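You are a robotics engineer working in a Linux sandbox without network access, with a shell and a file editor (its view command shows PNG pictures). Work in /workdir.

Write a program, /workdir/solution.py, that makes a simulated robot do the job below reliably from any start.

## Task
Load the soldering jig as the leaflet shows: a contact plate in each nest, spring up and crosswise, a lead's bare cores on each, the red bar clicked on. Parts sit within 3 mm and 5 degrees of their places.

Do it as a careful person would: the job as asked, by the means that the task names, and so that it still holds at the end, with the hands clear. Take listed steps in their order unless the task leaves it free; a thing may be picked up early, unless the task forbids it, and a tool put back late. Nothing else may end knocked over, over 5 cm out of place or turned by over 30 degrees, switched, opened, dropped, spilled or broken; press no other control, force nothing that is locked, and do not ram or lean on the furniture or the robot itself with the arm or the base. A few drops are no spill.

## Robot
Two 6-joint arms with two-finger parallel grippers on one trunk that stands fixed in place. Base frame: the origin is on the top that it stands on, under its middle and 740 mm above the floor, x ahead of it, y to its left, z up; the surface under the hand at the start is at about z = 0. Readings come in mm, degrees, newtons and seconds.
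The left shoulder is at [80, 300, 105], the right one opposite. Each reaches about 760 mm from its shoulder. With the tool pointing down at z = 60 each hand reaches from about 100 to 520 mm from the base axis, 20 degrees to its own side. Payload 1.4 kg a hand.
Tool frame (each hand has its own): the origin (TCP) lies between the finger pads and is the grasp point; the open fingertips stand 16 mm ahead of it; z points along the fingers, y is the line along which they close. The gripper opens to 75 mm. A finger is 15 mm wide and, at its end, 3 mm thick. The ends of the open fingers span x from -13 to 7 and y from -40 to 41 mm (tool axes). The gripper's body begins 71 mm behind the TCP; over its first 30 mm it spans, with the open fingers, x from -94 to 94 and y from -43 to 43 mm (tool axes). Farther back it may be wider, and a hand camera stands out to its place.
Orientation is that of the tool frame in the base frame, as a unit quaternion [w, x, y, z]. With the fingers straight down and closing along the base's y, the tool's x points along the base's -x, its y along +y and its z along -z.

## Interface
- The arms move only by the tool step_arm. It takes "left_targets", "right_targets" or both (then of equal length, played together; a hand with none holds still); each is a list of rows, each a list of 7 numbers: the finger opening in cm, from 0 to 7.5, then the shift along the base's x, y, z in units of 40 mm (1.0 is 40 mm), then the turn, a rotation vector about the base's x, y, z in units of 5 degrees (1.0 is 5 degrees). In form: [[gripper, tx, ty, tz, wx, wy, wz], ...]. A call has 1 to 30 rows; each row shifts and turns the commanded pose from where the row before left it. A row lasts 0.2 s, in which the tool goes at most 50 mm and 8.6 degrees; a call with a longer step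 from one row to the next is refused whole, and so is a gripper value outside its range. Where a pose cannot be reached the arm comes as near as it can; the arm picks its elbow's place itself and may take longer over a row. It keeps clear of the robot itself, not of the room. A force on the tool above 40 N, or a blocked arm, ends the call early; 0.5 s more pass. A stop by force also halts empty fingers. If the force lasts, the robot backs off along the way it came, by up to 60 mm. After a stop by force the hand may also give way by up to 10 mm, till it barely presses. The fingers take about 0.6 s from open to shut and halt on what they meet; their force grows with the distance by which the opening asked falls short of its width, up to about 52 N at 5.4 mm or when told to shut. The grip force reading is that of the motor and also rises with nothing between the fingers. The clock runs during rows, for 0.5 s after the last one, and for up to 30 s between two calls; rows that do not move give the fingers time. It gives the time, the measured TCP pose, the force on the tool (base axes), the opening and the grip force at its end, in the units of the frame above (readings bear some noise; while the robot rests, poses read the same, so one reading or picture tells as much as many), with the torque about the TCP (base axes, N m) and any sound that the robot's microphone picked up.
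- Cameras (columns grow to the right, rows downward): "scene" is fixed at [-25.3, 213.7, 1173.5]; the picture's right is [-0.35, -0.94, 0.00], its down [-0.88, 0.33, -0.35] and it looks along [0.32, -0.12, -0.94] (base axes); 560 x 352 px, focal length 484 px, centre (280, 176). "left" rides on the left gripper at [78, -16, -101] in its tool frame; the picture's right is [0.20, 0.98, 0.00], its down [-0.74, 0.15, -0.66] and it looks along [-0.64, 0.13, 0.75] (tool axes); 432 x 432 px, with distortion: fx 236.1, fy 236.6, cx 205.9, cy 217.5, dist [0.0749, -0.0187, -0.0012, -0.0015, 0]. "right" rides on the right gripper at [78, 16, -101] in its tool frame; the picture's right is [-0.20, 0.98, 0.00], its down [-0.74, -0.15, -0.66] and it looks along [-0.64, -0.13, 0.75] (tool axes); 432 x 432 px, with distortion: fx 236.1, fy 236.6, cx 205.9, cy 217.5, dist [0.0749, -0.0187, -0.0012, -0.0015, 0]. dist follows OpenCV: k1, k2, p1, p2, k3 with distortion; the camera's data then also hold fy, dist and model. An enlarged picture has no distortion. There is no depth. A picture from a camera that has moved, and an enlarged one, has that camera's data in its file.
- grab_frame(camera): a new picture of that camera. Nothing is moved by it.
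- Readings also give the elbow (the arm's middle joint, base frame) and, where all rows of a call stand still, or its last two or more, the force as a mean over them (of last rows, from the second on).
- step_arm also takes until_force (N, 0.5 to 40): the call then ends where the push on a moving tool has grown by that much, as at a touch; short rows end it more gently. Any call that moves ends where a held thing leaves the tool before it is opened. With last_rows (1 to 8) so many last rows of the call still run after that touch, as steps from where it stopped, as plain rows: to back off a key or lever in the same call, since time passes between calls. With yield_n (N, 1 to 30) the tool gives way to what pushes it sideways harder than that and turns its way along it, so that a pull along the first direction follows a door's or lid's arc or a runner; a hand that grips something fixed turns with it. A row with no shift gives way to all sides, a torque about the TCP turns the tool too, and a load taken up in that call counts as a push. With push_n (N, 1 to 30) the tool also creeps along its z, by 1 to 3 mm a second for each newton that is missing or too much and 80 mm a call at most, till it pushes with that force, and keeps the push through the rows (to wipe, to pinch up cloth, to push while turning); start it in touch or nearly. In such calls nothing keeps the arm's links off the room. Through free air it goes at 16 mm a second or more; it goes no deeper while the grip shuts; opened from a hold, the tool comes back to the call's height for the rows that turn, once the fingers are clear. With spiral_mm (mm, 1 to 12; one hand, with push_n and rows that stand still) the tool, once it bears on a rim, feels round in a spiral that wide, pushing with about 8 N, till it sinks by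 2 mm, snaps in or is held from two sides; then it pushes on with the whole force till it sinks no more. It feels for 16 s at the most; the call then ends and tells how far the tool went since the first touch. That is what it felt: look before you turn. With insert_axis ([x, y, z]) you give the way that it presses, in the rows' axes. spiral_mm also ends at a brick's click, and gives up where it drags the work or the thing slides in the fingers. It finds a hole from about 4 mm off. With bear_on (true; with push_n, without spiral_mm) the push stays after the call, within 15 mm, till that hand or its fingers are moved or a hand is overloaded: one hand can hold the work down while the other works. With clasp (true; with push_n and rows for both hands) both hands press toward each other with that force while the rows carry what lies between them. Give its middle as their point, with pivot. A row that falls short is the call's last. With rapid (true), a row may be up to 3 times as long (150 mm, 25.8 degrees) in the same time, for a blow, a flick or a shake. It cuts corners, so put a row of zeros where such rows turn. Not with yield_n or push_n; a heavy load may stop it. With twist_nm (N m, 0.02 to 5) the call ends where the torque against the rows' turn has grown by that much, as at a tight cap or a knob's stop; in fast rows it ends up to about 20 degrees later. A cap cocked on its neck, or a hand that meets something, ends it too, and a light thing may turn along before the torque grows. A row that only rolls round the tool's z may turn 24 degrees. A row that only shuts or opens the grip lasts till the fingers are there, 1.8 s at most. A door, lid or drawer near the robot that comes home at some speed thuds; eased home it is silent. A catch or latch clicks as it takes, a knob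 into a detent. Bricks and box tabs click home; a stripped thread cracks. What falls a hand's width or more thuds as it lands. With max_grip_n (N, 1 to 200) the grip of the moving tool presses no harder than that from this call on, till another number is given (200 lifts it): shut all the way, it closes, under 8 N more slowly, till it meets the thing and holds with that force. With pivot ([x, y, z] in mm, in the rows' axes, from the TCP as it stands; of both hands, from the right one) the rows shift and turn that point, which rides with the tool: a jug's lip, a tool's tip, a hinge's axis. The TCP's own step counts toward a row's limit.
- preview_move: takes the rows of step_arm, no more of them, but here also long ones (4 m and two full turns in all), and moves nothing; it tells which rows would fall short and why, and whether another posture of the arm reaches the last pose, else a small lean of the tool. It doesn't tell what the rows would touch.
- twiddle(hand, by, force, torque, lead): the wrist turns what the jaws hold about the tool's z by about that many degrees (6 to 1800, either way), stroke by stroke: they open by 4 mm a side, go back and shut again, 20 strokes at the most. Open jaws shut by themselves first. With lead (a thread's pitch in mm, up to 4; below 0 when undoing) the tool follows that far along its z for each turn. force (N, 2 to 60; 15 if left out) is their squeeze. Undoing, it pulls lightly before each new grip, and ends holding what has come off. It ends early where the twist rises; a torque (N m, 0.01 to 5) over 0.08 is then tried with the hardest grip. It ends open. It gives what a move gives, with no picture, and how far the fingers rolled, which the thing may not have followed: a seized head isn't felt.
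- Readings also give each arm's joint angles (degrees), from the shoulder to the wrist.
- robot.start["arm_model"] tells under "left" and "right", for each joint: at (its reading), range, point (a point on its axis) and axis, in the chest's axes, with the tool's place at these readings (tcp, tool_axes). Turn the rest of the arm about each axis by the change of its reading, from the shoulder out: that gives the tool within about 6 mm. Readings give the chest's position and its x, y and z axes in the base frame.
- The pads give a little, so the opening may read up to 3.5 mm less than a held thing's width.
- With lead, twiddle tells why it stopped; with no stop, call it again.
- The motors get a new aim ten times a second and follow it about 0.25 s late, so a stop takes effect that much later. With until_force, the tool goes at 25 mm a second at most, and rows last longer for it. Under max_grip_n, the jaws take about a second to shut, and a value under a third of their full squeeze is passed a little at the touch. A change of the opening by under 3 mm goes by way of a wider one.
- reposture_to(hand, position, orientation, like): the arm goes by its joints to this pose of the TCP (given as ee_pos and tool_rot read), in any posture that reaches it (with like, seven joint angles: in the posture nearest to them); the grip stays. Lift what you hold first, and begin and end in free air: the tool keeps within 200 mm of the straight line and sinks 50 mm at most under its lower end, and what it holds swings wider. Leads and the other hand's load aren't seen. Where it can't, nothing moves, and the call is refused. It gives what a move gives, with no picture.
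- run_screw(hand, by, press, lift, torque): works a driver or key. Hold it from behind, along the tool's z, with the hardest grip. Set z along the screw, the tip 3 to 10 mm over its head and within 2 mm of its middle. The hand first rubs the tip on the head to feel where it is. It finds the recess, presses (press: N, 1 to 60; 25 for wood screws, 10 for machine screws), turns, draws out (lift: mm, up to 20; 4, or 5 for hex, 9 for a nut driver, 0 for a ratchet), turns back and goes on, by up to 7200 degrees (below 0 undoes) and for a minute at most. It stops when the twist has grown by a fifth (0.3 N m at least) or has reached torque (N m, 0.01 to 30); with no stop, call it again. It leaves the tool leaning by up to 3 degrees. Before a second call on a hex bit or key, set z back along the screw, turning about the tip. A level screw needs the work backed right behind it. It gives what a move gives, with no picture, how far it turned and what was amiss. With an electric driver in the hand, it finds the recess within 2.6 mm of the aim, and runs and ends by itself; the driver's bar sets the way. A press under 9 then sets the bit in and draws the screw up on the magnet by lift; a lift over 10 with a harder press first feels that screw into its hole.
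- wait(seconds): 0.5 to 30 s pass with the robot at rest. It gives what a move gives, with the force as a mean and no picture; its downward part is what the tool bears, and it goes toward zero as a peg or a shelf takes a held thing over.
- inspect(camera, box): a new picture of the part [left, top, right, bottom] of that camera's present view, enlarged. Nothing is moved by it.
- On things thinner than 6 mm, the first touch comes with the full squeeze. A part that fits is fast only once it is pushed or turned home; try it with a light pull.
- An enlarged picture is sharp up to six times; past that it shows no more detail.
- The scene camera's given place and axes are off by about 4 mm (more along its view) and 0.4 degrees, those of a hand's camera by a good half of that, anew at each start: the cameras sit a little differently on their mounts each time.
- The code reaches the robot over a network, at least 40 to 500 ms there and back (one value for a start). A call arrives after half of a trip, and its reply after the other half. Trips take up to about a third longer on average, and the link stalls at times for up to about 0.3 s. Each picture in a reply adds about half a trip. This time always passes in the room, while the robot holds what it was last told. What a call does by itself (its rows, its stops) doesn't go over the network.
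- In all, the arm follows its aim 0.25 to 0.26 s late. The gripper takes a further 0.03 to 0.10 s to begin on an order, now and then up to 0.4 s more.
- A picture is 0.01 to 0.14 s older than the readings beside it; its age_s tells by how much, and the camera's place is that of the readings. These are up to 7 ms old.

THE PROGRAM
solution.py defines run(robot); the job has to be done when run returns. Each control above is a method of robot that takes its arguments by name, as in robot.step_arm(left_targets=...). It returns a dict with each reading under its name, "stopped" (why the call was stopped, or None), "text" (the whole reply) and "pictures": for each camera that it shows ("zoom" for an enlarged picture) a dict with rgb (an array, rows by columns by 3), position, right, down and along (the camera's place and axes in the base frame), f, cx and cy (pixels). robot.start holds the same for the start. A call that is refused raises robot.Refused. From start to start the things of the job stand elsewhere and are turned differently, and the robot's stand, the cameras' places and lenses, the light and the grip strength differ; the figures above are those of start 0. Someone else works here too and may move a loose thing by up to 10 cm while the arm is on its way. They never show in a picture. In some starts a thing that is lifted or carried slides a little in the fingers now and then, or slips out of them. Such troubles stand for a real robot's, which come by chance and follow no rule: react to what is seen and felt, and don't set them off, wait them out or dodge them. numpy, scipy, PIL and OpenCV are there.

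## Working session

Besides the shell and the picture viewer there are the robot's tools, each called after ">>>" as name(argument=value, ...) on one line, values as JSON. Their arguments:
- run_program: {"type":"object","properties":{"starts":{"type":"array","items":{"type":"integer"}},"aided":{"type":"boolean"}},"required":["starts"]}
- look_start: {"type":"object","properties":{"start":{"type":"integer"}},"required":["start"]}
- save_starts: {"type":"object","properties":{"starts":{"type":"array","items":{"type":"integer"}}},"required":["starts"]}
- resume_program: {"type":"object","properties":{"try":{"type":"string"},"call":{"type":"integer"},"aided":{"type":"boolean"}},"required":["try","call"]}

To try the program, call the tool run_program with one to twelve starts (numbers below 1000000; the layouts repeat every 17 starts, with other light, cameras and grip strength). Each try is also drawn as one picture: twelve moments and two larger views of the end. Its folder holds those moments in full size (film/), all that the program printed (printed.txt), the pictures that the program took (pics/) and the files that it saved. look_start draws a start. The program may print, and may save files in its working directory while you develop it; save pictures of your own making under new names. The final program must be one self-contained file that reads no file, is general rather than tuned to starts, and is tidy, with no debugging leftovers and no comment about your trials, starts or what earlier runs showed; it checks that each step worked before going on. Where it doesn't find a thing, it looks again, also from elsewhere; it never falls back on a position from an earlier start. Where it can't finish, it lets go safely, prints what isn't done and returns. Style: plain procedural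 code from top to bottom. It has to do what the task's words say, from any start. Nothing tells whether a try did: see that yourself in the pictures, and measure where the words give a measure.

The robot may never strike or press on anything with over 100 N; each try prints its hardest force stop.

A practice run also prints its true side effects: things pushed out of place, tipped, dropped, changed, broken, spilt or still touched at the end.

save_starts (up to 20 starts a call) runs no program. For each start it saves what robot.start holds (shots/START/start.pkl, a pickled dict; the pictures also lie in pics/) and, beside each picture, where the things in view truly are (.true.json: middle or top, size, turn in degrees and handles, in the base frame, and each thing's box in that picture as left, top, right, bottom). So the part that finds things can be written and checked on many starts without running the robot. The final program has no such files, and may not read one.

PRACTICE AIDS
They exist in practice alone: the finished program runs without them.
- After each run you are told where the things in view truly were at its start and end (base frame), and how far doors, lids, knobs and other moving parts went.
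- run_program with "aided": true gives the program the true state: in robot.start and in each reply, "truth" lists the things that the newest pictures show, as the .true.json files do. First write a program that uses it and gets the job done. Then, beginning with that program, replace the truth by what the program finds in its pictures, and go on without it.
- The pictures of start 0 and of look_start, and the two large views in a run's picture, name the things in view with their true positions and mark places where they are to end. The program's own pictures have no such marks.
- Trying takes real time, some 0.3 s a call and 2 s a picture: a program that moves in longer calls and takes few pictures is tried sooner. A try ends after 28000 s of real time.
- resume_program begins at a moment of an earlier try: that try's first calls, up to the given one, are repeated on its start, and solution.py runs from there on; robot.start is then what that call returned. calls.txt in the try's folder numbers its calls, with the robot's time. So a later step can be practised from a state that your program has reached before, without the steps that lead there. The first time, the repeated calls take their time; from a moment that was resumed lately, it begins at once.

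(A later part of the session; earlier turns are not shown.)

```bash
cd /workdir; cat src/p5_move.py src/p6_find.py
```

```text
# ---------------------------------------------------------------------------------------------
# Keeping clear

BODY = np.array([(x, y, z) for y in (-50, -25, 0, 25, 50) for z in (-71, -101)
                 for x in np.linspace(-94, 8, 6)]
                + [(x, y, z) for y in (-37, -12, 12, 37)
                   for x, z in ((94, -87), (62, -115), (110, -105), (35, -120))])


def map_points(height, cell=CELL):
    """The points of a level map of the table, rows along x and columns along y."""
    x, y = np.meshgrid(*[np.arange(low, high, cell) for low, high in MAP_RANGE], indexing="ij")
    return np.stack([x, y, np.full(x.shape, float(height))], -1).astype(np.float32)


def map_cells(points):
    """Row and column of the map's cells under some points."""
    return tuple(np.clip(np.rint((points[..., k] - low) / CELL), 0, (high - low) / CELL - 1).astype(int)
                 for k, (low, high) in enumerate(MAP_RANGE))


def widened(heights, margin):
    size = 2 * int(round(margin / CELL)) + 1
    return cv2.dilate(heights, cv2.getStructuringElement(cv2.MORPH_ELLIPSE, (size, size)))


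def fixed_heights(arms):
    """Height map of the jig and of what must be left alone: leaflet, stock, walls and robot."""
    x, y, heights = map_points(0).transpose(2, 0, 1)
    parts = [((abs(x) < BASE_HALF[0]) & (abs(y) < BASE_HALF[1]), BASE_TOP),
             ((abs(x - RAIL_X) < 3) & (abs(y) < 119), RAIL_TOP),
             (np.hypot(x - POST_X, abs(y) - POST_Y) < 10, POST_TOP),
             (np.hypot(x - POST_X, abs(y) - POST_Y) < 4, PIN_TOP),
             ((x > 160) & (abs(y) < 215), np.minimum(10 + 2 * (x - 160), 275)),
             (x > 215, 90), ((x > 345) | (y > 685), 2000)]
    parts += [((abs(x - comb) < 6) & (abs(y) < 119), COMB_TOP) for comb in COMB_X]
    parts += [(np.hypot(x - NEST_X, y - lane) < NEST_RADIUS, NEST_TOP) for lane in LANES]
    for point, radius, top in [((20, 0, 0), 55, 2000)] + [(arm.points[0], 60, 130) for arm in arms]:
        place = carry(arms[0].base, [point])[0]
        parts.append((np.hypot(x - place[0], y - place[1]) < radius, top))
    for inside, top in parts:
        heights = np.maximum(heights, inside * top)
    return heights.astype(np.float32)


def loose_heights(job, without=None):
    """Height map of the boards and of the parts that lie about."""
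    heights = np.zeros_like(job.fixed)
    for thing in job.things:
        if thing is not without:
            points = carry(thing.pose, thing.kind.points)
            np.maximum.at(heights, map_cells(points), points[:, 2])
    return np.maximum(widened(heights, 3), job.boards)


def obstacles(job, without=None):
    """The height maps against which the fingers, the hand's body and the arm are checked."""
    loose = loose_heights(job, without)
    everything = np.maximum(job.fixed, loose)
    return SimpleNamespace(fixed=job.fixed, loose=loose, everything=everything,
                           close=widened(everything, 4), near=widened(everything, 12), far=job.far)


def finger_points(opening):
    levels = np.array([16, 12, 8, 4, 0, -7, -15, -25, -36, -48, -60])
    back, front, thick = [np.interp(-levels, -FINGER[:, 0], column) for column in FINGER.T[1:]]
    return np.array([(x, side * (opening / 2 + y), z) for z, x0, x1, t in zip(levels, back, front, thick)
                     for x in np.linspace(x0, x1, 4) for y in (0, t) for side in (-1, 1)])


def height_over(heights, points):
    """The least height of the points, along their last axis, over a height map."""
    return (points[..., 2] - heights[map_cells(points)]).min(-1)


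def body_clearance(arm, q, room):
    """Tool poses for joint angles, and the room left under the hand's body and the wrist."""
    T, _, joints = true_chain(arm, q)
    wrist = np.concatenate([joints[..., 3:5, :], carry(T, [(-44, 0, -130)])], -2)
    return T, np.minimum(height_over(room.near, carry(T, BODY)), height_over(room.far, wrist) - 40)


def clearance(arm, q, room):
    """The room left under the whole hand and what it holds."""
    T, gap = body_clearance(arm, q, room)
    points = finger_points(arm.opening)[::3]
    if arm.held:
        points = np.vstack([points, carry(arm.grip, arm.held.kind.hull)])
    return np.minimum(gap, height_over(room.near, carry(T, points)))


def travel(job, arm, goal, settle=False):
    """Go to joint angles by the lowest of several arched routes that stays clear."""
    room = obstacles(job, arm.held)
    arches = [(0, 0), (0, 4), (0, 8), (0.25, 6), (0, 14), (0.5, 10), (0.3, 20), (1, 8), (1, 22)]
    routes = np.array([[arm.q] + [q + (TUCKED - q) * (0, fold, fold, fold, fold, 0) - (0, lift, 0, 0, 0, 0)
                                  for q in (arm.q, goal)] + [goal] for fold, lift in arches])
    dense = np.concatenate([np.linspace(routes[:, k], routes[:, k + 1], count, axis=1)
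                            for k, count in enumerate((8, 30, 8))], 1)
    gaps, places = clearance(arm, dense, room), true_chain(arm, dense)[0][..., :3, 3]
    wanted = np.minimum.reduce([np.full(gaps.shape, 25.0)] + [
        gaps[:, [end]] + 0.25 * np.linalg.norm(places - places[:, [end]], axis=-1) for end in (0, -1)])
    best = np.argmax(np.minimum((gaps - wanted).min(1), -2))
    route = list(routes[best, 1:]) if best else [goal]
    arm.fix, arm.trim = np.eye(4), np.array([0, -0.2, 0, 0, 0, 0])
    return send(arm, leading(arm, route) + (tremor(goal + arm.trim) if settle else [goal]))[1]


def park(job, arm):
    """Draw the hand in and turn the arm outward, clear of the work."""
    outward = 50 * arm.outward * np.sign(arm.axes[0, 2])
    goal = TUCKED + (outward, 0, 0, 0, 0, 0)
    if np.abs(arm.q - goal).max() > 5:
        travel(job, arm, goal)


def take_turn(job, arm):
    """Make way for one arm: only one is over the work at a time."""
    for other in job.arms:
        if other is not arm:
            park(job, other)


# ---------------------------------------------------------------------------------------------
# Finding the jig, and correcting the arms by it

def features(view):
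    """How black, how bright red and how brown each pixel of a view is, from 0 to 1."""
    if "features" not in view.maps:
        colours = log_colours(view, 1)
        warmth = colours[..., 0] - colours[..., 1]
        warmth -= min(np.percentile(warmth[view.free > 0], 10), 0.15)
        hollow = cv2.morphologyEx(colours[..., 0], cv2.MORPH_BLACKHAT, np.ones((61, 61)))
        black = np.clip(2 * hollow - 0.8, 0, 1) * np.clip(1.4 - 4 * warmth, 0, 1)
        view.maps["features"] = np.dstack([black, 4 * warmth - 2.4, 2.5 * warmth]).clip(0, 1)
    return view.maps["features"]


def from_above(views, height, cell=CELL):
    """Maps of the three features at one height, as means over the views, and their weight."""
    points = map_points(height, cell)
    total, weight = np.zeros_like(points), np.zeros_like(points[..., :1])
    for view in views:
        eye = view.pose[:3, 3].astype(np.float32)
        near = np.ix_(abs(points[:, 0, 0] - eye[0]) < 1.6 * eye[2], abs(points[0, :, 1] - eye[1]) < 1.6 * eye[2])
        local = (points[near] - eye) @ view.pose[:3, :3].astype(np.float32)
        if local.size:
            pixels = to_pixels(view, local)
            steepness = (eye[2] - height) ** 2 / (local ** 2).sum(-1)
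            worth = (sample(view.free, pixels) * (local[..., 2] > 30) * steepness ** 2)[..., None]
            total[near] += worth * sample(features(view), pixels)
            weight[near] += worth
    return (*np.moveaxis(total / (weight + 2e-3), -1, 0), weight[..., 0])


def rough_jig(views):
    """Pose of the big brown base in the frame that the views are placed in."""
    cell = 5.0
    _, _, brown, weight = from_above(views, BASE_TOP, cell)
    brown = (brown - 0.42) * np.minimum(weight * 20, 1)
    offsets = cell * np.stack(np.mgrid[-48:49, -48:49], -1)
    options = []
    for yaw in range(-24, 25, 4):
        outside = (np.abs(offsets @ pose(turn=(0, 0, yaw))[:2, :2]) - BASE_HALF).max(-1)
        template = np.select([outside < -30, outside < 0, outside < 25], [0.3, 1.0, -1.0], 0.0)
        score = cv2.filter2D(brown, -1, template / template.clip(0).sum(), borderType=cv2.BORDER_CONSTANT)
        place = map_points(0, cell)[np.unravel_index(score.argmax(), score.shape)]
        options.append((score.max(), pose(place, (0, 0, yaw))))
    return max(options, key=lambda option: option[0])


def jig_as_seen(arm, view, errors):
    """The nudge by which the jig would seem displaced in a view, were these the arm's errors."""
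    truly = true_chain(arm, np.broadcast_to(view.q, errors.shape[:-1] + (6,)), view.slack, errors)[0]
    return difference(view.pose @ inverse(truly @ arm.camera), np.eye(4))


def sensitivity(arm, view):
    """How the jig seems displaced in a view: now, and for each unit of each error's size."""
    trials = arm.errors + np.vstack([np.zeros(len(ERROR_SIZE)), 0.1 * np.diag(ERROR_SIZE)])
    seen = jig_as_seen(arm, view, trials)
    return seen[0], (seen[1:] - seen[0]).T / 0.1


def wobble(view, shift, turn):
    """Spread of the jig's seeming pose that comes of a small unknown shift and turn of the hand."""
    lever = np.eye(6)
    lever[:3, 3:] = np.radians(np.cross(np.eye(3), view.pose[:3, 3] + 100 * view.pose[:3, 2]))
    return lever @ spread_of(shift, turn) @ lever.T


def learn_errors(arm):
    """Fit the arm's errors to all its sightings of the jig."""
    for _ in range(3):
        normal, pull = np.eye(len(ERROR_SIZE)), (ERROR_MEAN - arm.errors) / ERROR_SIZE
        for view, doubt in arm.sightings:
            miss, slope = sensitivity(arm, view)
            trust = np.linalg.inv(doubt)
            trust /= 1 + miss @ trust @ miss / 60 * (len(arm.sightings) > 4)
            normal += slope.T @ trust @ slope
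            pull -= slope.T @ trust @ miss
        arm.doubt = np.linalg.inv(normal)
        arm.errors = arm.errors + ERROR_SIZE * (arm.doubt @ pull)


def sight_jig(view):
    """Fit the jig in a view and learn from it. Returns whether it was recognised."""
    arm = view.arm
    place_view(view)
    slope = sensitivity(arm, view)[1]
    spread = slope @ arm.doubt @ slope.T + wobble(view, 1.0, 0.2)
    result = fit([view], jig_shape, np.eye(4), spread, 0.4, tries=1 if len(arm.sightings) > 2 else 5)
    if result.edges < 120 or result.share < 0.45:
        return False
    view.pose = inverse(result.pose) @ view.pose
    doubt = np.linalg.inv(result.told / 2 + 1e-3 * np.eye(6)) + wobble(view, 0.4, 0.06)
    arm.sightings.append((SimpleNamespace(**vars(view)), doubt))
    learn_errors(arm)
    return True


def align(arm):
    """Correct the hand's pose where it stands by a picture of the jig."""
    view = look(arm)
    result = fit([view], jig_shape, np.eye(4), wobble(view, 1.5, 0.25), 0.4)
    if result.edges >= 40 and result.share > 0.35:
        arm.fix = inverse(result.pose) @ arm.fix
    return result


def in_sight(arm, T, points):
    """How many of the points the camera would show clear of the fingers, from tool poses."""
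    x, y, z = np.moveaxis(carry(inverse(T @ arm.camera), points), -1, 0)
    return ((abs(x) < 0.8 * z) & (y > -0.8 * z) & (y < 0.25 * z) & (z < 420)
            & ((y < -0.15 * z) | (abs(x) > 0.25 * z))).sum(-1)


def swing_pose(arm, bearing, radius, height, pitch=0.0, turn=0.0):
    """Tool pose by its bearing (outward of straight ahead) and distance from the shoulder."""
    angle = np.radians(bearing * arm.outward)
    point = arm.points[0] * (1, 1, 0) + (radius * np.cos(angle), radius * np.sin(angle), height)
    return arm.base @ hand_pose(point, bearing * arm.outward + turn, pitch)


def find_fingertips(arm, view):
    """Correct the camera's place on the hand by where it shows the open fingers."""
    seen = SimpleNamespace(**{**vars(view), "pose": arm.camera, "free": np.ones_like(view.free)})
    result = fit([seen], fingertip_shape, np.eye(4), spread_of((2, 2, 2.5), 0.15), 0.3, tries=4)
    if result.share > 0.5:
        arm.camera = inverse(result.pose) @ arm.camera
    return result.share > 0.5


def first_look(job):
    """Look round with the hands drawn in. Finds the fingertips and, roughly, the jig."""
    for arm in job.arms:
        for bearing in (0, 25, 45):
            send(arm, [solve(arm, swing_pose(arm, bearing, 225, 135))[0]], WIDE_OPEN)
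            if find_fingertips(arm, look(arm, carry(tool_pose(arm), [(0, 0, 5)])[0], 2.2)):
                break
    for pitch, radius, height in ((0, 225, 135), (20, 300, 160)):
        for arm in job.arms:
            for bearing in (-58, -20, 18, 55):
                send(arm, [solve(arm, swing_pose(arm, bearing, radius, height, pitch))[0]], 0)
                job.views.append(look(arm))
        score, jig = rough_jig(job.views)
        if score > 0.12:
            for arm in job.arms:
                arm.base = inverse(jig) @ arm.base
            return True
    return False


def calibrate(job, arm):
    """Look at the jig from varied postures till the arm's errors are known."""
    take_turn(job, arm)
    count = 1500
    points = RANDOM.uniform((-230, -300, 95), (90, 300, 150), (count, 3))
    poses = (pose(points, np.outer(RANDOM.uniform(-150, 150, count), (0, 0, 1)))
             @ pose(turn=np.outer(180 - RANDOM.uniform(-25, 30, count), (0, 1, 0)))
             @ pose(turn=np.outer(RANDOM.uniform(-15, 15, count), (1, 0, 0))))
    q, usable = solve(arm, poses)
    shown = in_sight(arm, poses, JIG_EDGES[:, :3]) * usable * (clearance(arm, q, obstacles(job)) > 45)
    options, used = q[np.argsort(-shown)[:max(12, min(120, (shown > 190).sum()))]], []
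    goal = options[0]
    while len(arm.sightings) < 7 and len(used) < 14:
        travel(job, arm, goal)
        view = look(arm)
        job.views.append(view)
        sight_jig(view)
        used.append(goal)
        apart = np.linalg.norm((options[:, None] - used) * (1, 1, 1, 1, 1, 0.4), axis=-1).min(1)
        goal = options[apart.argmax()]
    for view in job.views:
        place_view(view)
    return len(arm.sightings) >= 4


def survey(job, offset=0.0):
    """Photograph the table within reach of both arms; offset varies the viewpoints."""
    views = []
    for arm in job.arms:
        take_turn(job, arm)
        set_fingers(arm, 0)
        room = obstacles(job)
        for radius, height, pitch, bearings in ((215, 135, 0, (60, 20, -20, -58)),
                                                (345, 125, 0, (-66, -40, -14, 12, 38, 64)),
                                                (440, 125, 20, (46, 20, -6, -30, -54))):
            for bearing in bearings:
                q, usable = solve(arm, swing_pose(arm, bearing + offset * 12, radius + abs(offset) * 15,
                                                  height, pitch, offset * 25))
                if usable and clearance(arm, q, room) > 25 and travel(job, arm, q):
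                    views.append(look(arm))
    return views


def new_job(robot):
    arms = [new_arm(robot, side) for side in ("left", "right")]
    return SimpleNamespace(arms=arms, things=[], views=[])


def set_up(job):
    """Find the jig and correct both arms by it. Returns whether that worked."""
    if not first_look(job):
        return False
    job.fixed = fixed_heights(job.arms)
    job.far, job.boards = widened(job.fixed, 46), np.zeros_like(job.fixed)
    return all([calibrate(job, arm) for arm in job.arms])
```

```bash
cd /workdir; cat src/p7_parts.py src/p8_kinds.py
```

```text
# ---------------------------------------------------------------------------------------------
# Finding the parts

def match(maps, template, yaws):
    """Best score of a template at each cell, over maps by height and yaws, with height and yaw."""
    size = map_points(0).shape[:2]
    offsets = CELL * np.stack(np.meshgrid(*[fft.fftfreq(n, 1 / n) for n in size], indexing="ij"), -1)
    spectra = {height: fft.rfft2(image) for height, image in maps.items()}
    best = np.zeros((3,) + size, np.float32)
    for yaw in yaws:
        kernel = template(*np.abs(offsets @ pose(turn=(0, 0, yaw))[:2, :2]).transpose(2, 0, 1))
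        kernel = kernel / np.where(kernel > 0, (kernel > 0).sum(), (kernel < 0).sum())
        pattern = fft.rfft2(kernel.astype(np.float32))
        for height, spectrum in spectra.items():
            score = fft.irfft2(spectrum * pattern, size)
            better = score > best[0]
            best[0][better], best[1][better], best[2][better] = score[better], height, yaw
    return best


def blot(image, points, margin):
    """Set a map to zero round some points."""
    for row, column in zip(*map_cells(points)):
        cv2.circle(image, (int(column), int(row)), int(margin / CELL), 0, -1)


def spot_parts(job, views):
    """List the parts that the views seem to show, likeliest first, and map the boards."""
    job.things = [thing for thing in job.things if thing.place is not None]
    layers = {height: from_above(views, height) for height in (4, 12, 20, 28)}
    allowed = widened(job.fixed, 8) < 60
    allowed &= (map_points(0)[..., 1] > TABLE_EDGE) & (carry(inverse(job.arms[0].base), map_points(0))[..., 0] > 125)
    black = {height: layer[0] * allowed for height, layer in layers.items()}
    red = {12: layers[12][1] * allowed}
    for kind, maps in ((BAR, red), (LEAD, black), (PLATE, black)):
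        for thing in job.things:
            for image in maps.values():
                blot(image, carry(thing.pose, thing.kind.points), 7)
        score, heights, yaws = match(maps, kind.template, kind.yaws)
        for count in range(kind.count + 2):
            cell = np.unravel_index(score.argmax(), score.shape)
            needed = sum(thing.kind is kind for thing in job.things) < kind.count
            if score[cell] < (0.2 if needed else 0.45):
                break
            T = pose(map_points(heights[cell])[cell], (0, 0, yaws[cell])) @ pose(-kind.middle)
            job.things.append(SimpleNamespace(kind=kind, pose=T, place=None, seen_by=None, score=score[cell]))
            blot(score, carry(T, kind.points), 12)
    _, red, brown, weight = layers[20]
    wood = ((brown > 0.4) & (red < 0.3) & (widened(job.fixed, 8) == 0)).astype(np.uint8)
    job.boards = BOARD_TOP * cv2.morphologyEx(wood, cv2.MORPH_OPEN, np.ones((5, 5))).astype(np.float32)
    job.unseen = weight < 0.05


def darkest_spot(view, point):
    """The point moved sideways onto the nearest dark patch of a plate's size."""
    eye = view.pose[:3, 3]
    distance = np.linalg.norm(point - eye)
    scale = view.f / distance
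    red = log_colours(view, 2)[..., 0]
    red = np.where(view.free, red, np.median(red))
    dark = cv2.GaussianBlur(red, (0, 0), 16 * scale) - cv2.GaussianBlur(red, (0, 0), 6 * scale)
    pixels = np.dstack(np.mgrid[:PICTURE, :PICTURE][::-1])
    dark *= np.exp(-((pixels - project(view, [point])) ** 2).sum(-1) / (30 * scale) ** 2)
    pixel = pixels[np.unravel_index(dark.argmax(), dark.shape)]
    return eye + distance * unit(view.pose[:3, :3] @ np.r_[(pixel - view.centre) / view.f, 1])


def in_depth(view, point, size):
    """Spread of a pose along the camera's line of sight to a point."""
    ray = np.r_[size * unit(point - view.pose[:3, 3]), 0, 0, 0]
    return np.outer(ray, ray)


def locate_plate(views, T):
    """A plate's pose, however it lies: first its disc, then which way that faces and is turned."""
    view = views[-1]
    middle, results = darkest_spot(view, carry(T, [PLATE.middle])[0]), []
    for leans in ([(0, 0)], [(yaw, 35) for yaw in range(0, 360, 60)] + [(yaw, 85) for yaw in range(0, 180, 30)]):
        starts = [pose(middle, (0, 0, yaw)) @ pose(turn=(tilt, 0, 0)) @ pose(-PLATE.middle) for yaw, tilt in leans]
        discs = [fit([view], disc_shape, start, spread_of(2, (10, 10, 0.1) if tilt_of(start) else 0.5, start)
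                     + in_depth(view, middle, 8), 0.3, 2) for start in starts]
        for disc in sorted(discs, key=merit)[-4:]:
            guesses = [disc.pose @ pose(PLATE.middle, (flip, 0, 0)) @ pose(-PLATE.middle, (0, 0, spin))
                       for flip in (0, 180) for spin in range(0, 360, 10)]
            results.append(best_guess([view], plate_shape, guesses, spread_of(2, 6) + in_depth(view, middle, 4), 0.22))
        if results[0].share > 0.7:
            break
    return max(results, key=merit)


def cable_shape(eye):
    """The plain part of a lead's cable, about its middle."""
    return rod_outline(eye, (-65, 0, 0), (65, 0, 0), CABLE_RADIUS, 4, -RED)


def locate_lead(views, T):
    """A lead's pose: first the line of its cable, then which end is which."""
    T = T @ pose(LEAD.middle)
    T = pose(T[:3, 3], (0, 0, yaw_of(T)))
    T = fit(views, cable_shape, T, spread_of((0.1, 4, 6), (0.1, 4, 2), T), 0.4, 4).pose
    spread = spread_of((2, 1, 2), (2, 1, 0.5), T)
    guesses = [T @ pose((shift, 0, 0), (0, 0, turn)) @ pose(-LEAD.middle)
               for shift in np.arange(-36, 37, 2.5) for turn in (0, 180)]
    T = best_guess(views, lead_shape, guesses, spread, 0.35, 8).pose
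    return fit(views, lead_shape, T, spread, 0.3, 2)


def locate_bar(views, T):
    return fit(views, bar_shape, T, spread_of((7, 4, 4), (1.5, 2, 1.5), T), 0.35, 4)


# ---------------------------------------------------------------------------------------------
# The three kinds of parts: how they look from above, how to hold them and where they belong

def cloud(*boxes):
    """Points all through some boxes, each given by two corners."""
    return np.vstack([np.stack(np.meshgrid(*[np.linspace(a, b, int((b - a) / 4) + 2)
                                             for a, b in zip(*box)]), -1).reshape(-1, 3) for box in boxes])


def grasp(tips, yaw, pitch, opening, focus, effort=0.0):
    """A grasp in the part's frame. The fingers reach down to tips; the camera watches focus."""
    hand = hand_pose((0, 0, 0), yaw, pitch)
    shift = tips - carry(hand, [(0.5, 0, TIP_Z - 4)])[0]
    shift[2] = tips[2] - carry(hand, finger_points(0))[:, 2].min()
    return SimpleNamespace(hand=pose(shift) @ hand, opening=opening, focus=focus,
                           effort=effort + (pitch / 25) ** 2)


PITCHES = (-30, -20, -10, 0, 10, 20, 28, 35)
PLATE = SimpleNamespace(
    name="plate", count=5, shape=plate_shape, locate=locate_plate, middle=np.array([0, 0, 1.5]),
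    template=lambda x, y: np.select([np.hypot(x, y) < 11.5, abs(np.hypot(x, y) - 19) < 3], [1, -1]),
    yaws=[0], points=np.vstack([cloud(CROSSBAR, ((-8, -8, 0), (8, 8, 3))), ring((0, 0, 3), 13, 16, ANY)[:, :3]]),
    hull=np.vstack([ring((0, 0, 0), DISC_RADIUS, 12, ANY)[:, :3], CROSSBAR]),
    lying=np.eye(4), viewpoints=[(15, 0, 70)], zooms=(4, 4), lip=8.0, keys=[(0, 0, 0)],
    grasps=[grasp((SPRING_X, 0, 5.8), yaw, pitch, 12, (0, 0, 5)) for yaw in (-90, 90) for pitch in PITCHES],
    places=pose([(NEST_X, lane, NEST_FLOOR) for lane in LANES], (0, 0, 180)))
LEAD = SimpleNamespace(
    name="lead", count=5, shape=lead_shape, locate=locate_lead, middle=np.array([82.0, 0, 0]),
    template=lambda x, y: (x < 86) * np.select([y < 2.5, abs(y - 9) < 2], [1, -1]), yaws=range(0, 180, 3),
    points=cloud(((-38, -10, 0), (-16, 10, 2)), ((-16, -4, 0), (4, 4, 5)), ((4, -2, 0), (208, 2, 3))),
    hull=np.array([(-38, -11, -2), (-38, 11, -2), (0, 0, -6.5), (208, -5, -1), (208, 5, -1)]
                  + [(x, 0, -3) for x in range(10, 200, 10)]),
    lying=pose((0, 0, 6.5), (0, 1.2, 0)), viewpoints=[(-15, 0, 110), (45, 0, 110)], zooms=(1, 2),
    lip=11.0, keys=[(0, 0, 0), (136, 0, 0)],
    grasps=[grasp((x, 0, -4.5), yaw, pitch, 16, (focus, 0, 0), effort) for pitch in PITCHES
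            for x, yaw, focus, effort in ((58, 0, 18, 0), (46, 0, 10, 0.5), (70, 0, 22, 0.5), (112, 180, 150, 1.5))],
    places=pose([(-93.8, lane, 29.2) for lane in LANES]))
BAR = SimpleNamespace(
    name="bar", count=1, shape=bar_shape, locate=locate_bar, middle=np.array([0, 0, 12.0]),
    template=lambda x, y: np.select([(x < 146) & (y < 10), (x < 156) & (y < 22)], [1, -1]),
    yaws=range(0, 180, 3), points=cloud(BEAM, HANDLE),
    hull=np.array([(x, y, 0) for x in np.linspace(-146, 146, 30) for y in (-11, 11)]),
    lying=np.eye(4), viewpoints=[(-15, 0, 120), (45, 0, 120)], zooms=(1, 2),
    lip=22.0, keys=[(-POST_Y, 0, 0), (POST_Y, 0, 0)],
    grasps=[grasp((0, 0, 12.5), yaw, pitch, 28, (focus, 0, 15))
            for yaw, focus in ((0, -40), (180, 40)) for pitch in PITCHES],
    places=pose((POST_X, 0, POST_TOP), [(0, 0, -90), (0, 0, 90)]))


# ---------------------------------------------------------------------------------------------
# Planning

def backed_off(hand, distance):
    """Hand poses drawn back as steeply upward as the plane of the pads allows."""
    closing = hand[..., :3, 1]
    return pose(distance * unit((0, 0, 1) - closing * closing[..., 2:])) @ hand


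def effort_of(arm, hands, opening, room, hover=HOVER):
    """How awkward it is to open or shut the fingers at these hand poses; infinite if it can't be done."""
    effort = np.full(len(hands), np.inf)
    wrists = carry(inverse(arm.base) @ hands, [(-44, 0, -166)])[:, 0] - arm.points[0]
    near = np.flatnonzero(np.hypot(wrists[:, 0], wrists[:, 1]) < 540)
    if len(near):
        q, usable = solve(arm, hands[near])
        above, free = solve(arm, backed_off(hands[near], hover), q, rounds=4)
        fingers = carry(hands[near], finger_points(opening))
        gap = body_clearance(arm, q, room)[1]
        usable &= free & (gap > 3) & (height_over(room.fixed, fingers) > -3)
        effort[near] = np.where(usable, (
            12 / np.maximum(np.minimum(spare(arm, q), spare(arm, above)), 1) + np.clip(55 - above[:, 2], 0, 99) / 6
            + np.clip(15 - gap, 0, 99) / 4 + np.clip(-height_over(room.loose, fingers), 0, 99) / 2
            + np.clip(-height_over(room.close, fingers), 0, 10) / 5), np.inf)
    return effort


def efforts(job, kind, poses, room, hover=HOVER):
    """Effort by arm, grasp and pose of the part."""
    return np.array([[effort_of(arm, poses @ way.hand, way.opening, room, hover) + way.effort
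                      for way in kind.grasps] for arm in job.arms])


def free_spots(job, kind, room, count=700):
    """Poses in which a part could be laid down clear of everything."""
    draws = RANDOM.uniform((-260, -640, 0, 0, 0, -180), (140, 640, 0, 0, 0, 180), (20000, 6))
    draws[:8000, 1] = RANDOM.normal(job.arms[0].base[1, 3], 130, 8000)
    draws[:, 2] = BASE_TOP * (kind is PLATE) * (np.abs(draws[:, :2]) < np.subtract(BASE_HALF, 20)).all(1)
    spots = pose(draws[:, :3], draws[:, 3:]) @ pose(-kind.middle * (1, 1, 0)) @ kind.lying
    points = carry(spots, kind.hull)
    cells = map_cells(points)
    clear = (widened(room.everything, 16)[cells] == draws[:, 2:3]) & ~job.unseen[cells]
    inside = (points[..., 1] > TABLE_EDGE + 30) & (carry(inverse(job.arms[0].base), points)[..., 0] > 125)
    return spots[(clear & inside).all(1)][:count]


def plan(job, thing, goals):
    """The next move that brings a part toward one of the goals: arm, grasp, target, and the goal's
    number if the target is one. Where no grasp serves both ends, the target is a spot between."""
    kind, room = thing.kind, obstacles(job, thing)
    taking = efforts(job, kind, thing.pose[None], room)
    onward, targets = efforts(job, kind, goals, room, kind.lip + 8), goals
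    if not (taking + onward).min() < 14:
        spots = free_spots(job, kind, room)
        laying, holding = efforts(job, kind, spots, room), onward.min(2, keepdims=True)
        for _ in range(3):
            by_spot = laying + (laying + holding).min((0, 1)) + 5
            holding = np.minimum(holding, by_spot.min(2, keepdims=True, initial=np.inf))
        onward, targets = np.concatenate([onward, by_spot], 2), np.concatenate([goals, spots])
    total = taking + onward
    if np.isfinite(total.min()):
        arm, way, target = np.unravel_index(total.argmin(), total.shape)
        return SimpleNamespace(arm=job.arms[arm], grasp=kind.grasps[way], target=targets[target],
                               goal=target if target < len(goals) else None, effort=total.min())
```

```bash
cd /workdir; cat src/p9_handle.py src/pa_main.py dev/rec.py dev/t_job.py dev/t_bar.py dev/build.py dev/see.py dev/off.py
```

```text
# ---------------------------------------------------------------------------------------------
# Handling a part

def viewing_postures(job, arm, thing):
    """The handiest joint angles from which an arm sees a part from all its viewpoints, and their cost."""
    kind, middle = thing.kind, carry(thing.pose, [thing.kind.middle])[0]
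    offsets = np.array(kind.viewpoints, float)
    hands = np.array([hand_pose(middle, yaw, pitch) for yaw in range(0, 360, 15) for pitch in (-15, 0, 15, 30)])
    hands = hands @ pose(-offsets.mean(0))
    hands = pose(np.outer(offsets[:, 0] - offsets[:, 0].mean(), thing.pose[:3, 1]))[:, None] @ hands
    q, usable = solve(arm, hands)
    hidden = 1 - in_sight(arm, hands, carry(thing.pose, kind.hull)) / len(kind.hull)
    cost = (30 * hidden + np.abs((q - arm.q) * (1, 1, 1, 1, 1, 0.4)).max(-1) / 40 + 10 / spare(arm, q).clip(1)
            + (55 - q[..., 2]).clip(0) / 8 + (180 - tilt_of(hands)) / 15 + RANDOM.uniform(0, 1, len(q[0])))
    cost = np.where(usable & (clearance(arm, q, obstacles(job)) > 20), cost, np.inf).max(0)
    return q[:, cost.argmin()], cost.min()


def examine(job, thing, arms):
    """Look closely at a part with the handiest of some arms. Returns whether it was recognised."""
    for _ in range(2):
        (postures, cost), arm = min(((viewing_postures(job, arm, thing), arm) for arm in arms),
                                    key=lambda option: option[0][1])
        if np.isinf(cost):
            return False
        take_turn(job, arm)
        views, arm.opening = [], 12
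        for q in postures:
            travel(job, arm, q)
            views.append(look(arm, carry(thing.pose, [thing.kind.middle])[0], thing.kind.zooms[0]))
        result = thing.kind.locate(views, thing.pose)
        note("examine", thing, result, views)
        if recognised(result):
            thing.pose, thing.seen_by = result.pose, arm
            return True
    return False


def recognised(result):
    return result.edges >= 30 and result.share > 0.45


def sight_part(arm, kind, T, focus, spread):
    """Fit a part that is expected at T in an enlarged picture of the point focus."""
    view = look(arm, carry(T, [focus])[0], kind.zooms[1])
    centre = carry(T, [focus])[0] - T[:3, 3]
    lever = np.eye(6)
    lever[:3, 3:] = -np.radians(np.cross(np.eye(3), centre)).T
    result = fit([view], kind.shape, T, lever @ spread @ lever.T, 0.25, 2)
    note("sight", SimpleNamespace(kind=kind, pose=T), result, [view])
    return result


def check_grip(arm):
    """See how the held part sits in the fingers. Returns whether it is still there."""
    tool = tool_pose(arm)
    for looseness in (1, 3):
        spread = spread_of((1.5 * looseness, 0.7, 1.0 * looseness), (1, 1.5 * looseness, 1), tool)
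        result = sight_part(arm, arm.held.kind, tool @ arm.grip, arm.grasp.focus, spread)
        if recognised(result):
            arm.grip = inverse(tool) @ result.pose
            return True
    return False


def pick_up(job, arm, thing, way):
    """Take a part up with a grasp. Returns whether the hand then holds it."""
    arm.opening = way.opening
    if not travel(job, arm, solve(arm, backed_off(thing.pose @ way.hand, HOVER))[0]):
        return False
    turn = (3, 3, 3) if thing.kind is PLATE else (2, 0.7, 1)
    result = sight_part(arm, thing.kind, thing.pose, way.focus, spread_of((2.5, 2.5, 1), turn, thing.pose))
    if not recognised(result):
        return False
    thing.pose = result.pose
    hand = thing.pose @ way.hand
    for _ in range(3):
        glide(arm, hand)
        miss = (inverse(hand) @ tool_pose(arm))[:3, 3]
        note("at grasp", miss, arm.force)
        if np.abs(miss).max() < 1.5:
            break
    set_fingers(arm, 0)
    miss = (inverse(tool_pose(arm)) @ hand)[:3, 3]
    arm.held, arm.grasp, arm.grip = thing, way, pose(miss * (1, 0, 1)) @ inverse(way.hand)
    glide(arm, raised(tool_pose(arm), HOVER), settle=False)
    note("lifted", arm.width, arm.force)
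    return check_grip(arm)


def misplacement(kind, T, target):
    """How far a part's key points are from where they belong: the most sideways, the most upward."""
    miss = carry(T, kind.keys) - carry(target, kind.keys)
    return np.hypot(miss[:, 0], miss[:, 1]).max(), miss[:, 2].max()


def lower_in(arm, target):
    """Steer the held part into its place on the jig by eye. Returns whether it went in."""
    kind = arm.held.kind
    for _ in range(3):
        for _ in range(6):
            glide(arm, raised(target, kind.lip) @ inverse(arm.grip))
            align(arm)
            aside, above = misplacement(kind, tool_pose(arm) @ arm.grip, target)
            note("hover", aside, above)
            if aside < 0.7:
                break
        glide(arm, target @ inverse(arm.grip), step=4)
        align(arm)
        if not check_grip(arm):
            return False
        aside, above = misplacement(kind, tool_pose(arm) @ arm.grip, target)
        note("down", aside, above, arm.force, difference(tool_pose(arm) @ arm.grip, target))
        if aside < 1.6 and above < 2.2:
            return True
    return False


def let_go(arm):
    """Open the fingers and draw the hand back."""
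    thing, arm.held = arm.held, None
    thing.pose = tool_pose(arm) @ arm.grip
    set_fingers(arm, arm.grasp.opening)
    glide(arm, backed_off(tool_pose(arm), HOVER), settle=False)


def put_down(job, arm, target, exact):
    """Carry the held part to a target and leave it there. Returns whether it is seen lying there."""
    thing = arm.held
    travel(job, arm, solve(arm, raised(target, HOVER + 8) @ inverse(arm.grip))[0])
    if exact:
        align(arm)
    if not check_grip(arm):
        return False
    if exact:
        lower_in(arm, target)
    else:
        glide(arm, raised(target, 1) @ inverse(arm.grip))
    let_go(arm)
    if exact:
        align(arm)
    result = sight_part(arm, thing.kind, thing.pose, arm.grasp.focus, spread_of(1.5, 2, thing.pose))
    if recognised(result):
        thing.pose, thing.seen_by = result.pose, arm
    note("left", difference(thing.pose, target))
    return recognised(result)


# ---------------------------------------------------------------------------------------------
# The job

def seated(kind, T, target):
    aside, above = misplacement(kind, T, target)
    return aside < 2.0 and abs(above) < 2.5 and np.abs(difference(T, target)[3:]).max() < 4


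def bring(job, thing, goals, exact=True):
    """Move a part, in several moves if need be, to one of the goals. Returns that goal's number."""
    for _ in range(7):
        checkpoint(job)
        move = plan(job, thing, goals)
        if move is None:
            return None
        note("plan", thing.kind.name, move.arm.side, move.goal, move.effort, move.target[:3, 3],
             difference(move.grasp.hand, pose(turn=(0, 180, 0))))
        arm = move.arm
        if thing.seen_by is not arm and not examine(job, thing, [arm]):
            return None
        take_turn(job, arm)
        if (pick_up(job, arm, thing, move.grasp)
                and put_down(job, arm, move.target, exact and move.goal is not None)):
            if move.goal is not None and (not exact or seated(thing.kind, thing.pose, move.target)):
                return move.goal
        else:
            arm.held = None
            if not examine(job, thing, [arm]):
                return None
    return None


def loose_parts(job, kind):
    return [thing for thing in job.things if thing.kind is kind and thing.place is None]


def on_jig(thing):
    return (np.abs(carry(thing.pose, thing.kind.points)[:, :2]) < BASE_HALF).all(1).mean() > 0.3


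def load(job, kind):
    """Bring all parts of one kind to their places. Returns whether that worked."""
    for _ in range(kind.count + 8):
        taken = [thing.place for thing in job.things if thing.kind is kind and thing.place is not None]
        if len(taken) == kind.count:
            return True
        if len(taken) + len(loose_parts(job, kind)) < kind.count:
            spot_parts(job, survey(job, RANDOM.uniform(-1, 1)))
            continue
        empty = [place for place in range(len(kind.places)) if place not in taken]
        thing = max(loose_parts(job, kind), key=lambda thing: thing.score + on_jig(thing))
        if kind is LEAD:
            empty = empty[:1]
        goal = bring(job, thing, kind.places[empty]) if thing.seen_by or examine(job, thing, job.arms) else None
        if goal is None:
            job.things = [other for other in job.things if other is not thing]
        else:
            thing.place = empty[goal]
    return False
import pickle, time, traceback, copy, os
np.set_printoptions(precision=1, suppress=True, linewidth=170)
REC=None
class Rec:
    def __init__(s, robot):
        global REC; REC=s
        s._r=robot; s.start=robot.start; s.Refused=robot.Refused; s.n=0; s.truth={}; s.t=robot.start.get('t',0); s.views=[]; s.shown=[]; s.reply=robot.start; s.note(robot.start); s.file=open('log.txt','w')
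    def note(s,r):
        for t in r.get('truth') or []: s.truth[(t['name'],tuple(t['centre']))]=t
    def __getattr__(s,n):
        def f(**k):
            r=getattr(s._r,n)(**k); s.n+=1; s.note(r); s.t=r.get('t',s.t); s.reply=r
            if n!='inspect':
                odd=[l for l in r['text'].split('\n') if any(w in l for w in ('leant','out of reach','thud','sound','click','heard'))]
                if r['stopped'] or odd: note('   !',r['stopped'],odd)
            return r
        return f
def slim(v):
    v=SimpleNamespace(**vars(v)); v.maps={}; v.arm=v.arm.side; v.rgb=cv2.imencode('.jpg',v.rgb,[1,96])[1]; v.free=cv2.imencode('.png',v.free)[1]; return v
def note(what,*a):
    if what in('examine','sight'):
        th,r,V=a; REC.shown.append((REC.n,what,th.kind.name,th.pose,r.pose,r.share,[slim(v) for v in V]))
        a=(th.kind.name,'#%d'%(len(REC.shown)-1),'at',r.pose[:3,3],'yaw %.0f tilt %.0f'%(yaw_of(r.pose),tilt_of(r.pose)),'moved',difference(r.pose,th.pose),'share %.2f/%d'%(r.share,r.edges))
    print(REC.n,'%.0f'%REC.t,what,*['%.2f'%x if isinstance(x,float) else x for x in a],file=REC.file,flush=True)
def checkpoint(job):
    j=copy.copy(job); j.views=[]; j.arms=[copy.copy(a) for a in job.arms]; j.things=[copy.copy(t) for t in job.things]
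    for a in j.arms: a.robot=None; a.sightings=[]; a.lens={k:v for k,v in a.lens.items() if k!='rgb'}; a.held=None; a.grasp=None
    for t in j.things: t.kind=t.kind.name; t.seen_by=t.seen_by and t.seen_by.side
    import gzip; pickle.dump(j,gzip.open('cp%d.pkl'%REC.n,'wb',1)); note('checkpoint')
def restore(robot,path):
    import gzip; job=pickle.load(gzip.open(path)); robot.n=int(path.split('cp')[-1][:-4])
    for a in job.arms: a.robot=robot
    for t in job.things: t.kind=globals()[t.kind.upper()]; t.seen_by={a.side:a for a in job.arms}.get(t.seen_by)
    return job
def finish():
    pickle.dump(REC.shown,open('shown.pkl','wb')); pickle.dump(REC.views,open('views.pkl','wb'))
_spot=spot_parts
def spot_parts(job,views):
    _spot(job,views); REC.views.append([slim(v) for v in views])
    note('spotted',*['%s%s%.2f'%(t.kind.name[0],carry(t.pose,[t.kind.middle])[0].round().astype(int),t.score) for t in job.things if t.place is None])
_align=align
def align(arm):
    r=_align(arm); note('    align',carry(r.pose,[tool_pose(arm)[:3,3]])[0]-tool_pose(arm)[:3,3],difference(r.pose,np.eye(4))[3:].round(2).tolist(),'%.2f/%d'%(r.share,r.edges)); return r
def run(robot):
    robot=Rec(robot)
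    try:
        if robot.t>1: job=restore(robot,open('/workdir/tmp/resume.txt').read().strip())
        else:
            job=new_job(robot); note('set up',set_up(job),[len(a.sightings) for a in job.arms])
            spot_parts(job,survey(job)+job.views)
        for kind in (PLATE,LEAD,BAR): note('LOADED',kind.name,load(job,kind))
        checkpoint(job)
        for a in job.arms: park(job,a)
    except Exception: note(traceback.format_exc()); print(traceback.format_exc())
    finish()
def run(robot):
    robot=Rec(robot); job=restore(robot,open('/workdir/tmp/resume.txt').read().strip()); arm=job.arms[0]
    def tr(tag):
        r=robot.grab_frame(camera='scene'); T=sorted([t for t in r['truth'] if t['name'] in('stripped lead','clamp bar')],key=lambda t:t['centre'][1])
        print(tag,*[(t['centre'],t['tilt'],t.get('foot_top_z')) for t in T],sep=' ')
        if tag=='start': print(T[0],T[2],T[3])
    def side(tag):
        travel(job,arm,solve(arm,hand_pose((-25,0,90),-90,10))[0]); align(arm)
        for i,(p,z) in enumerate((((-90,-50,30),2.5),((0,-50,30),1.6),((100,-50,30),2.5))): cv2.imwrite(f'{tag}{i}.png',look(arm,p,z).rgb[:,:,::-1])
    tr('start'); side('a'); arm.opening=0
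    travel(job,arm,solve(arm,hand_pose((POST_X,0,100),-90,0))[0],True); align(arm)
    for z in (75,71,69,67,64,60,54,48,54,60,66,70,74,78,85):
        glide(arm,hand_pose((POST_X,0,z),-90,0),settle=False)
        print(z,tool_pose(arm)[:3,3],arm.force,robot.reply.get('heard'))
        if z in(67,48,85): tr('  ')
    glide(arm,hand_pose((POST_X,0,110),-90,0),settle=False); side('b'); tr('end')
import sys,glob
src=''.join(open(f).read() for f in sorted(glob.glob('/workdir/src/p*.py')))
open('/workdir/dev/sol.py','w').write(src)
if len(sys.argv)>1 and sys.argv[1]=='final': open('/workdir/solution.py','w').write(src)
elif len(sys.argv)>1: open('/workdir/solution.py','w').write(src+'\n'+open('/workdir/dev/rec.py').read()+'\n'+open(f'/workdir/dev/{sys.argv[2]}.py').read())
# see.py scale cols run:idx,idx ... : draw recorded fits
import sys; sys.path.insert(0,'/workdir/dev')
from off import *
out=[]
for arg in sys.argv[3:]:
    run,idx=arg.split(':'); S=shown(run)
    for i in idx.split(','):
        n,what,k,T0,T,share,V=S[int(i)][:7]
        for v in V: out.append(draw(fat(v),[(KIND[k].shape,T)],float(sys.argv[1]),mask=True,text=f'{run[-7:]} #{i} {share:.2f}'))
show(out,int(sys.argv[2]))
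import sys,pickle,glob,time,json; sys.path.insert(0,'/workdir/dev')
import subprocess; subprocess.run(['python3','/workdir/dev/build.py'])
import sol
from sol import *
np.set_printoptions(precision=2,suppress=True,linewidth=170)
def replay(run):
    """arms and views rebuilt from a recording"""
    d=pickle.load(open(f'/workdir/runs/{run}/rec.pkl','rb'))
    class R:
        start=d['start']
        def inspect(s=None,**k): return R.cur
    arms={s:new_arm(R,s) for s in('left','right')}; views=[]
    for i,(n,k,r) in enumerate(d['log']):
        if n=='step_arm': take_readings(arms['left' if 'left_targets' in k else 'right'],r)
        if n=='inspect' and k['camera'] in arms: R.cur=r; v=look(arms[k['camera']]); v.i=i; views.append(v)
    return d,list(arms.values()),views
def draw(v,items=(),sc=1,mask=False,text=None):
    im=cv2.resize(v.rgb[:,:,::-1],None,fx=sc,fy=sc,interpolation=cv2.INTER_CUBIC if sc>=1 else cv2.INTER_AREA).copy()
    if mask:
        for c in cv2.findContours(v.free,cv2.RETR_LIST,cv2.CHAIN_APPROX_NONE)[0]: cv2.polylines(im,[((c+.5)*sc).astype(np.int32)],True,(255,128,0))
    for k,(shape,T) in enumerate(items):
        P=carry(T,shape(carry(inverse(T),[v.pose[:3,3]])[0])[:,:3]); P=P[carry(inverse(v.pose),P)[:,2]>20]
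        for u,w in (project(v,P)+.5)*sc-.5:
            if abs(u)<3000 and abs(w)<3000: cv2.circle(im,(int(round(u*8)),int(round(w*8))),6,[(0,255,0),(0,255,255),(255,255,0),(255,0,255)][k%4],-1,cv2.LINE_AA,3)
    if text: cv2.putText(im,text,(3,14),0,.45,(0,255,255),1)
    return im
def grid(g,cols):
    H=max(i.shape[0] for i in g);W=max(i.shape[1] for i in g)
    g=[cv2.copyMakeBorder(i,0,H-i.shape[0],0,W-i.shape[1],0) for i in g]
    while len(g)%cols: g.append(np.zeros_like(g[0]))
    return np.vstack([np.hstack(g[i:i+cols]) for i in range(0,len(g),cols)])
def show(g,cols=4): cv2.imwrite('/workdir/tmp/m.png',grid(list(g),cols))
def load(run):
    d=pickle.load(open(f'/workdir/runs/{run}/rec.pkl','rb'))
    for t in d['job'].things: t.kind=getattr(sol,t.kind.upper())
    return d
def base_of(job,k=0):
    a=job.arms[k]; return a.base@pose(a.errors[:3],a.errors[3:6])
def true_base(d):
    """robot base in the jig frame, from the truth of the fixed stock (tin at jig (260,-510))"""
    tin=[t for t in d['truth'] if 'tin' in t['name']][0]['centre']; return pose((253-tin[0],-510-tin[1],0))
def true_pose(d,t):
    return true_base(d)@pose(t['centre'],(0,0,t['yaw']+90*('stripped' in t['name'])))
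from scipy.optimize import least_squares
def learn_shape(mk,P0,S,groups,rounds=(2.5,2,1.5,1,.8,.5,.5),sig=(3,3,1.5,1,1,1)):
    """groups: list of [views,T]; fits params and poses"""
    p=np.array(P0,float); n=len(p); T0=[T for _,T in groups]
    for R in rounds:
        obs=[]
        for gi,(V,T) in enumerate(groups):
            for v in V:
                eye=carry(inverse(T),[v.pose[:3,3]])[0]; E=mk(p)(eye); W=carry(T,E[:,:3]); px=project(v,W)
                nn=unit(project(v,W+.1*E[:,3:6]@T[:3,:3].T)-px)[:,::-1]*(1,-1); sc=v.f/np.linalg.norm(eye); w=max(.8,R*sc/5)
                st=np.diff(sample(log_colours(v,w),px[:,None]+nn[:,None]*w*np.arange(-6.5,7)[:,None]),axis=1)
                g=np.where(E[:,None,6:].any(-1),(st*E[:,None,6:]).sum(-1),abs(st).max(-1))
                i=g[:,1:-1].argmax(1)+1; k=np.arange(len(g)); a,b,c=g[k,i-1],g[k,i],g[k,i+1]
                ok=(b>.03)&(b>a)&(b>c)&(sample(v.free,px)>.99); off=w*(i-6+.5*(a-c)/np.minimum(a-2*b+c,-1e-6))
                obs.append((gi,v,eye,px+nn*off[:,None],nn,ok,sc))
        def res(x):
            out=[(x[:n]-P0)/S]; Ts=[nudged(T,x[n+6*j:n+6*j+6]) for j,(_,T) in enumerate(groups)]; f=mk(x[:n])
            out+=[difference(T,t0)/sig for T,t0 in zip(Ts,T0)]
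            for gi,v,eye,px,nn,ok,sc in obs:
                E=f(eye)
                out.append(((project(v,carry(Ts[gi],E[:,:3]))-px)*nn).sum(1)[ok]/sc/(R/3) if len(E)==len(ok) else np.zeros(ok.sum()))
            return np.concatenate(out)
        x=np.r_[p,np.zeros(6*len(groups))]; r0=res(x); J=np.array([(res(x+1e-4*e)-r0)/1e-4 for e in np.eye(len(x))]).T; dx=0*x
        for _ in range(8):
            w=1/(1+(r0+J@dx)**2)**2; w[:len(x)]=1; dx=-np.linalg.solve(J.T@(J*w[:,None]),J.T@(w*r0))
        x=x+dx; p=x[:n]; e=np.median(abs(r0+J@dx))*R/3
        for j,g in enumerate(groups): g[1]=nudged(g[1],x[n+6*j:n+6*j+6])
    print(p,'median mm',round(e,3)); return p
def centre_of(kind,T):
    return carry(T,[{'plate':(0,0,7),'lead':(83.3,0,0),'bar':(0,0,14)}[kind.name]])[0]
def compare(d,kind,T,truth=None):
    c=centre_of(kind,T); L=[t for t in (truth or d['truth']) if {'plate':'contact','lead':'stripped','bar':'bar'}[kind.name] in t['name']]
    t=min(L,key=lambda t:np.linalg.norm(true_pose(d,t)[:3,3]-c)); P=true_pose(d,t)
    return f"{kind.name} at {np.round(P[:3,3]).astype(int)} err {np.round(c-P[:3,3],1)} yaw {wrapped(yaw_of(T)-yaw_of(P)):.0f} tilt {tilt_of(T):.0f}/{t['tilt']}"
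def fat(v,arms=None):
    v=SimpleNamespace(**vars(v)); v.rgb=cv2.imdecode(v.rgb,1); v.free=cv2.imdecode(v.free,0); v.maps={}
    if arms: v.arm=arms[v.arm=='right']
    return v
KIND={'plate':PLATE,'lead':LEAD,'bar':BAR}
def shown(run): return pickle.load(open(f'/workdir/runs/{run}/shown.pkl','rb'))
def cp(run,n=None):
    import gzip
    f=f'/workdir/runs/{run}/cp{n}.pkl' if n else sorted(glob.glob(f'/workdir/runs/{run}/cp*.pkl'),key=lambda f:int(f.split('cp')[-1][:-4]))[0]
    job=pickle.load(gzip.open(f))
    for t in job.things: t.kind=KIND[t.kind]; t.seen_by={a.side:a for a in job.arms}.get(t.seen_by)
    return job
```

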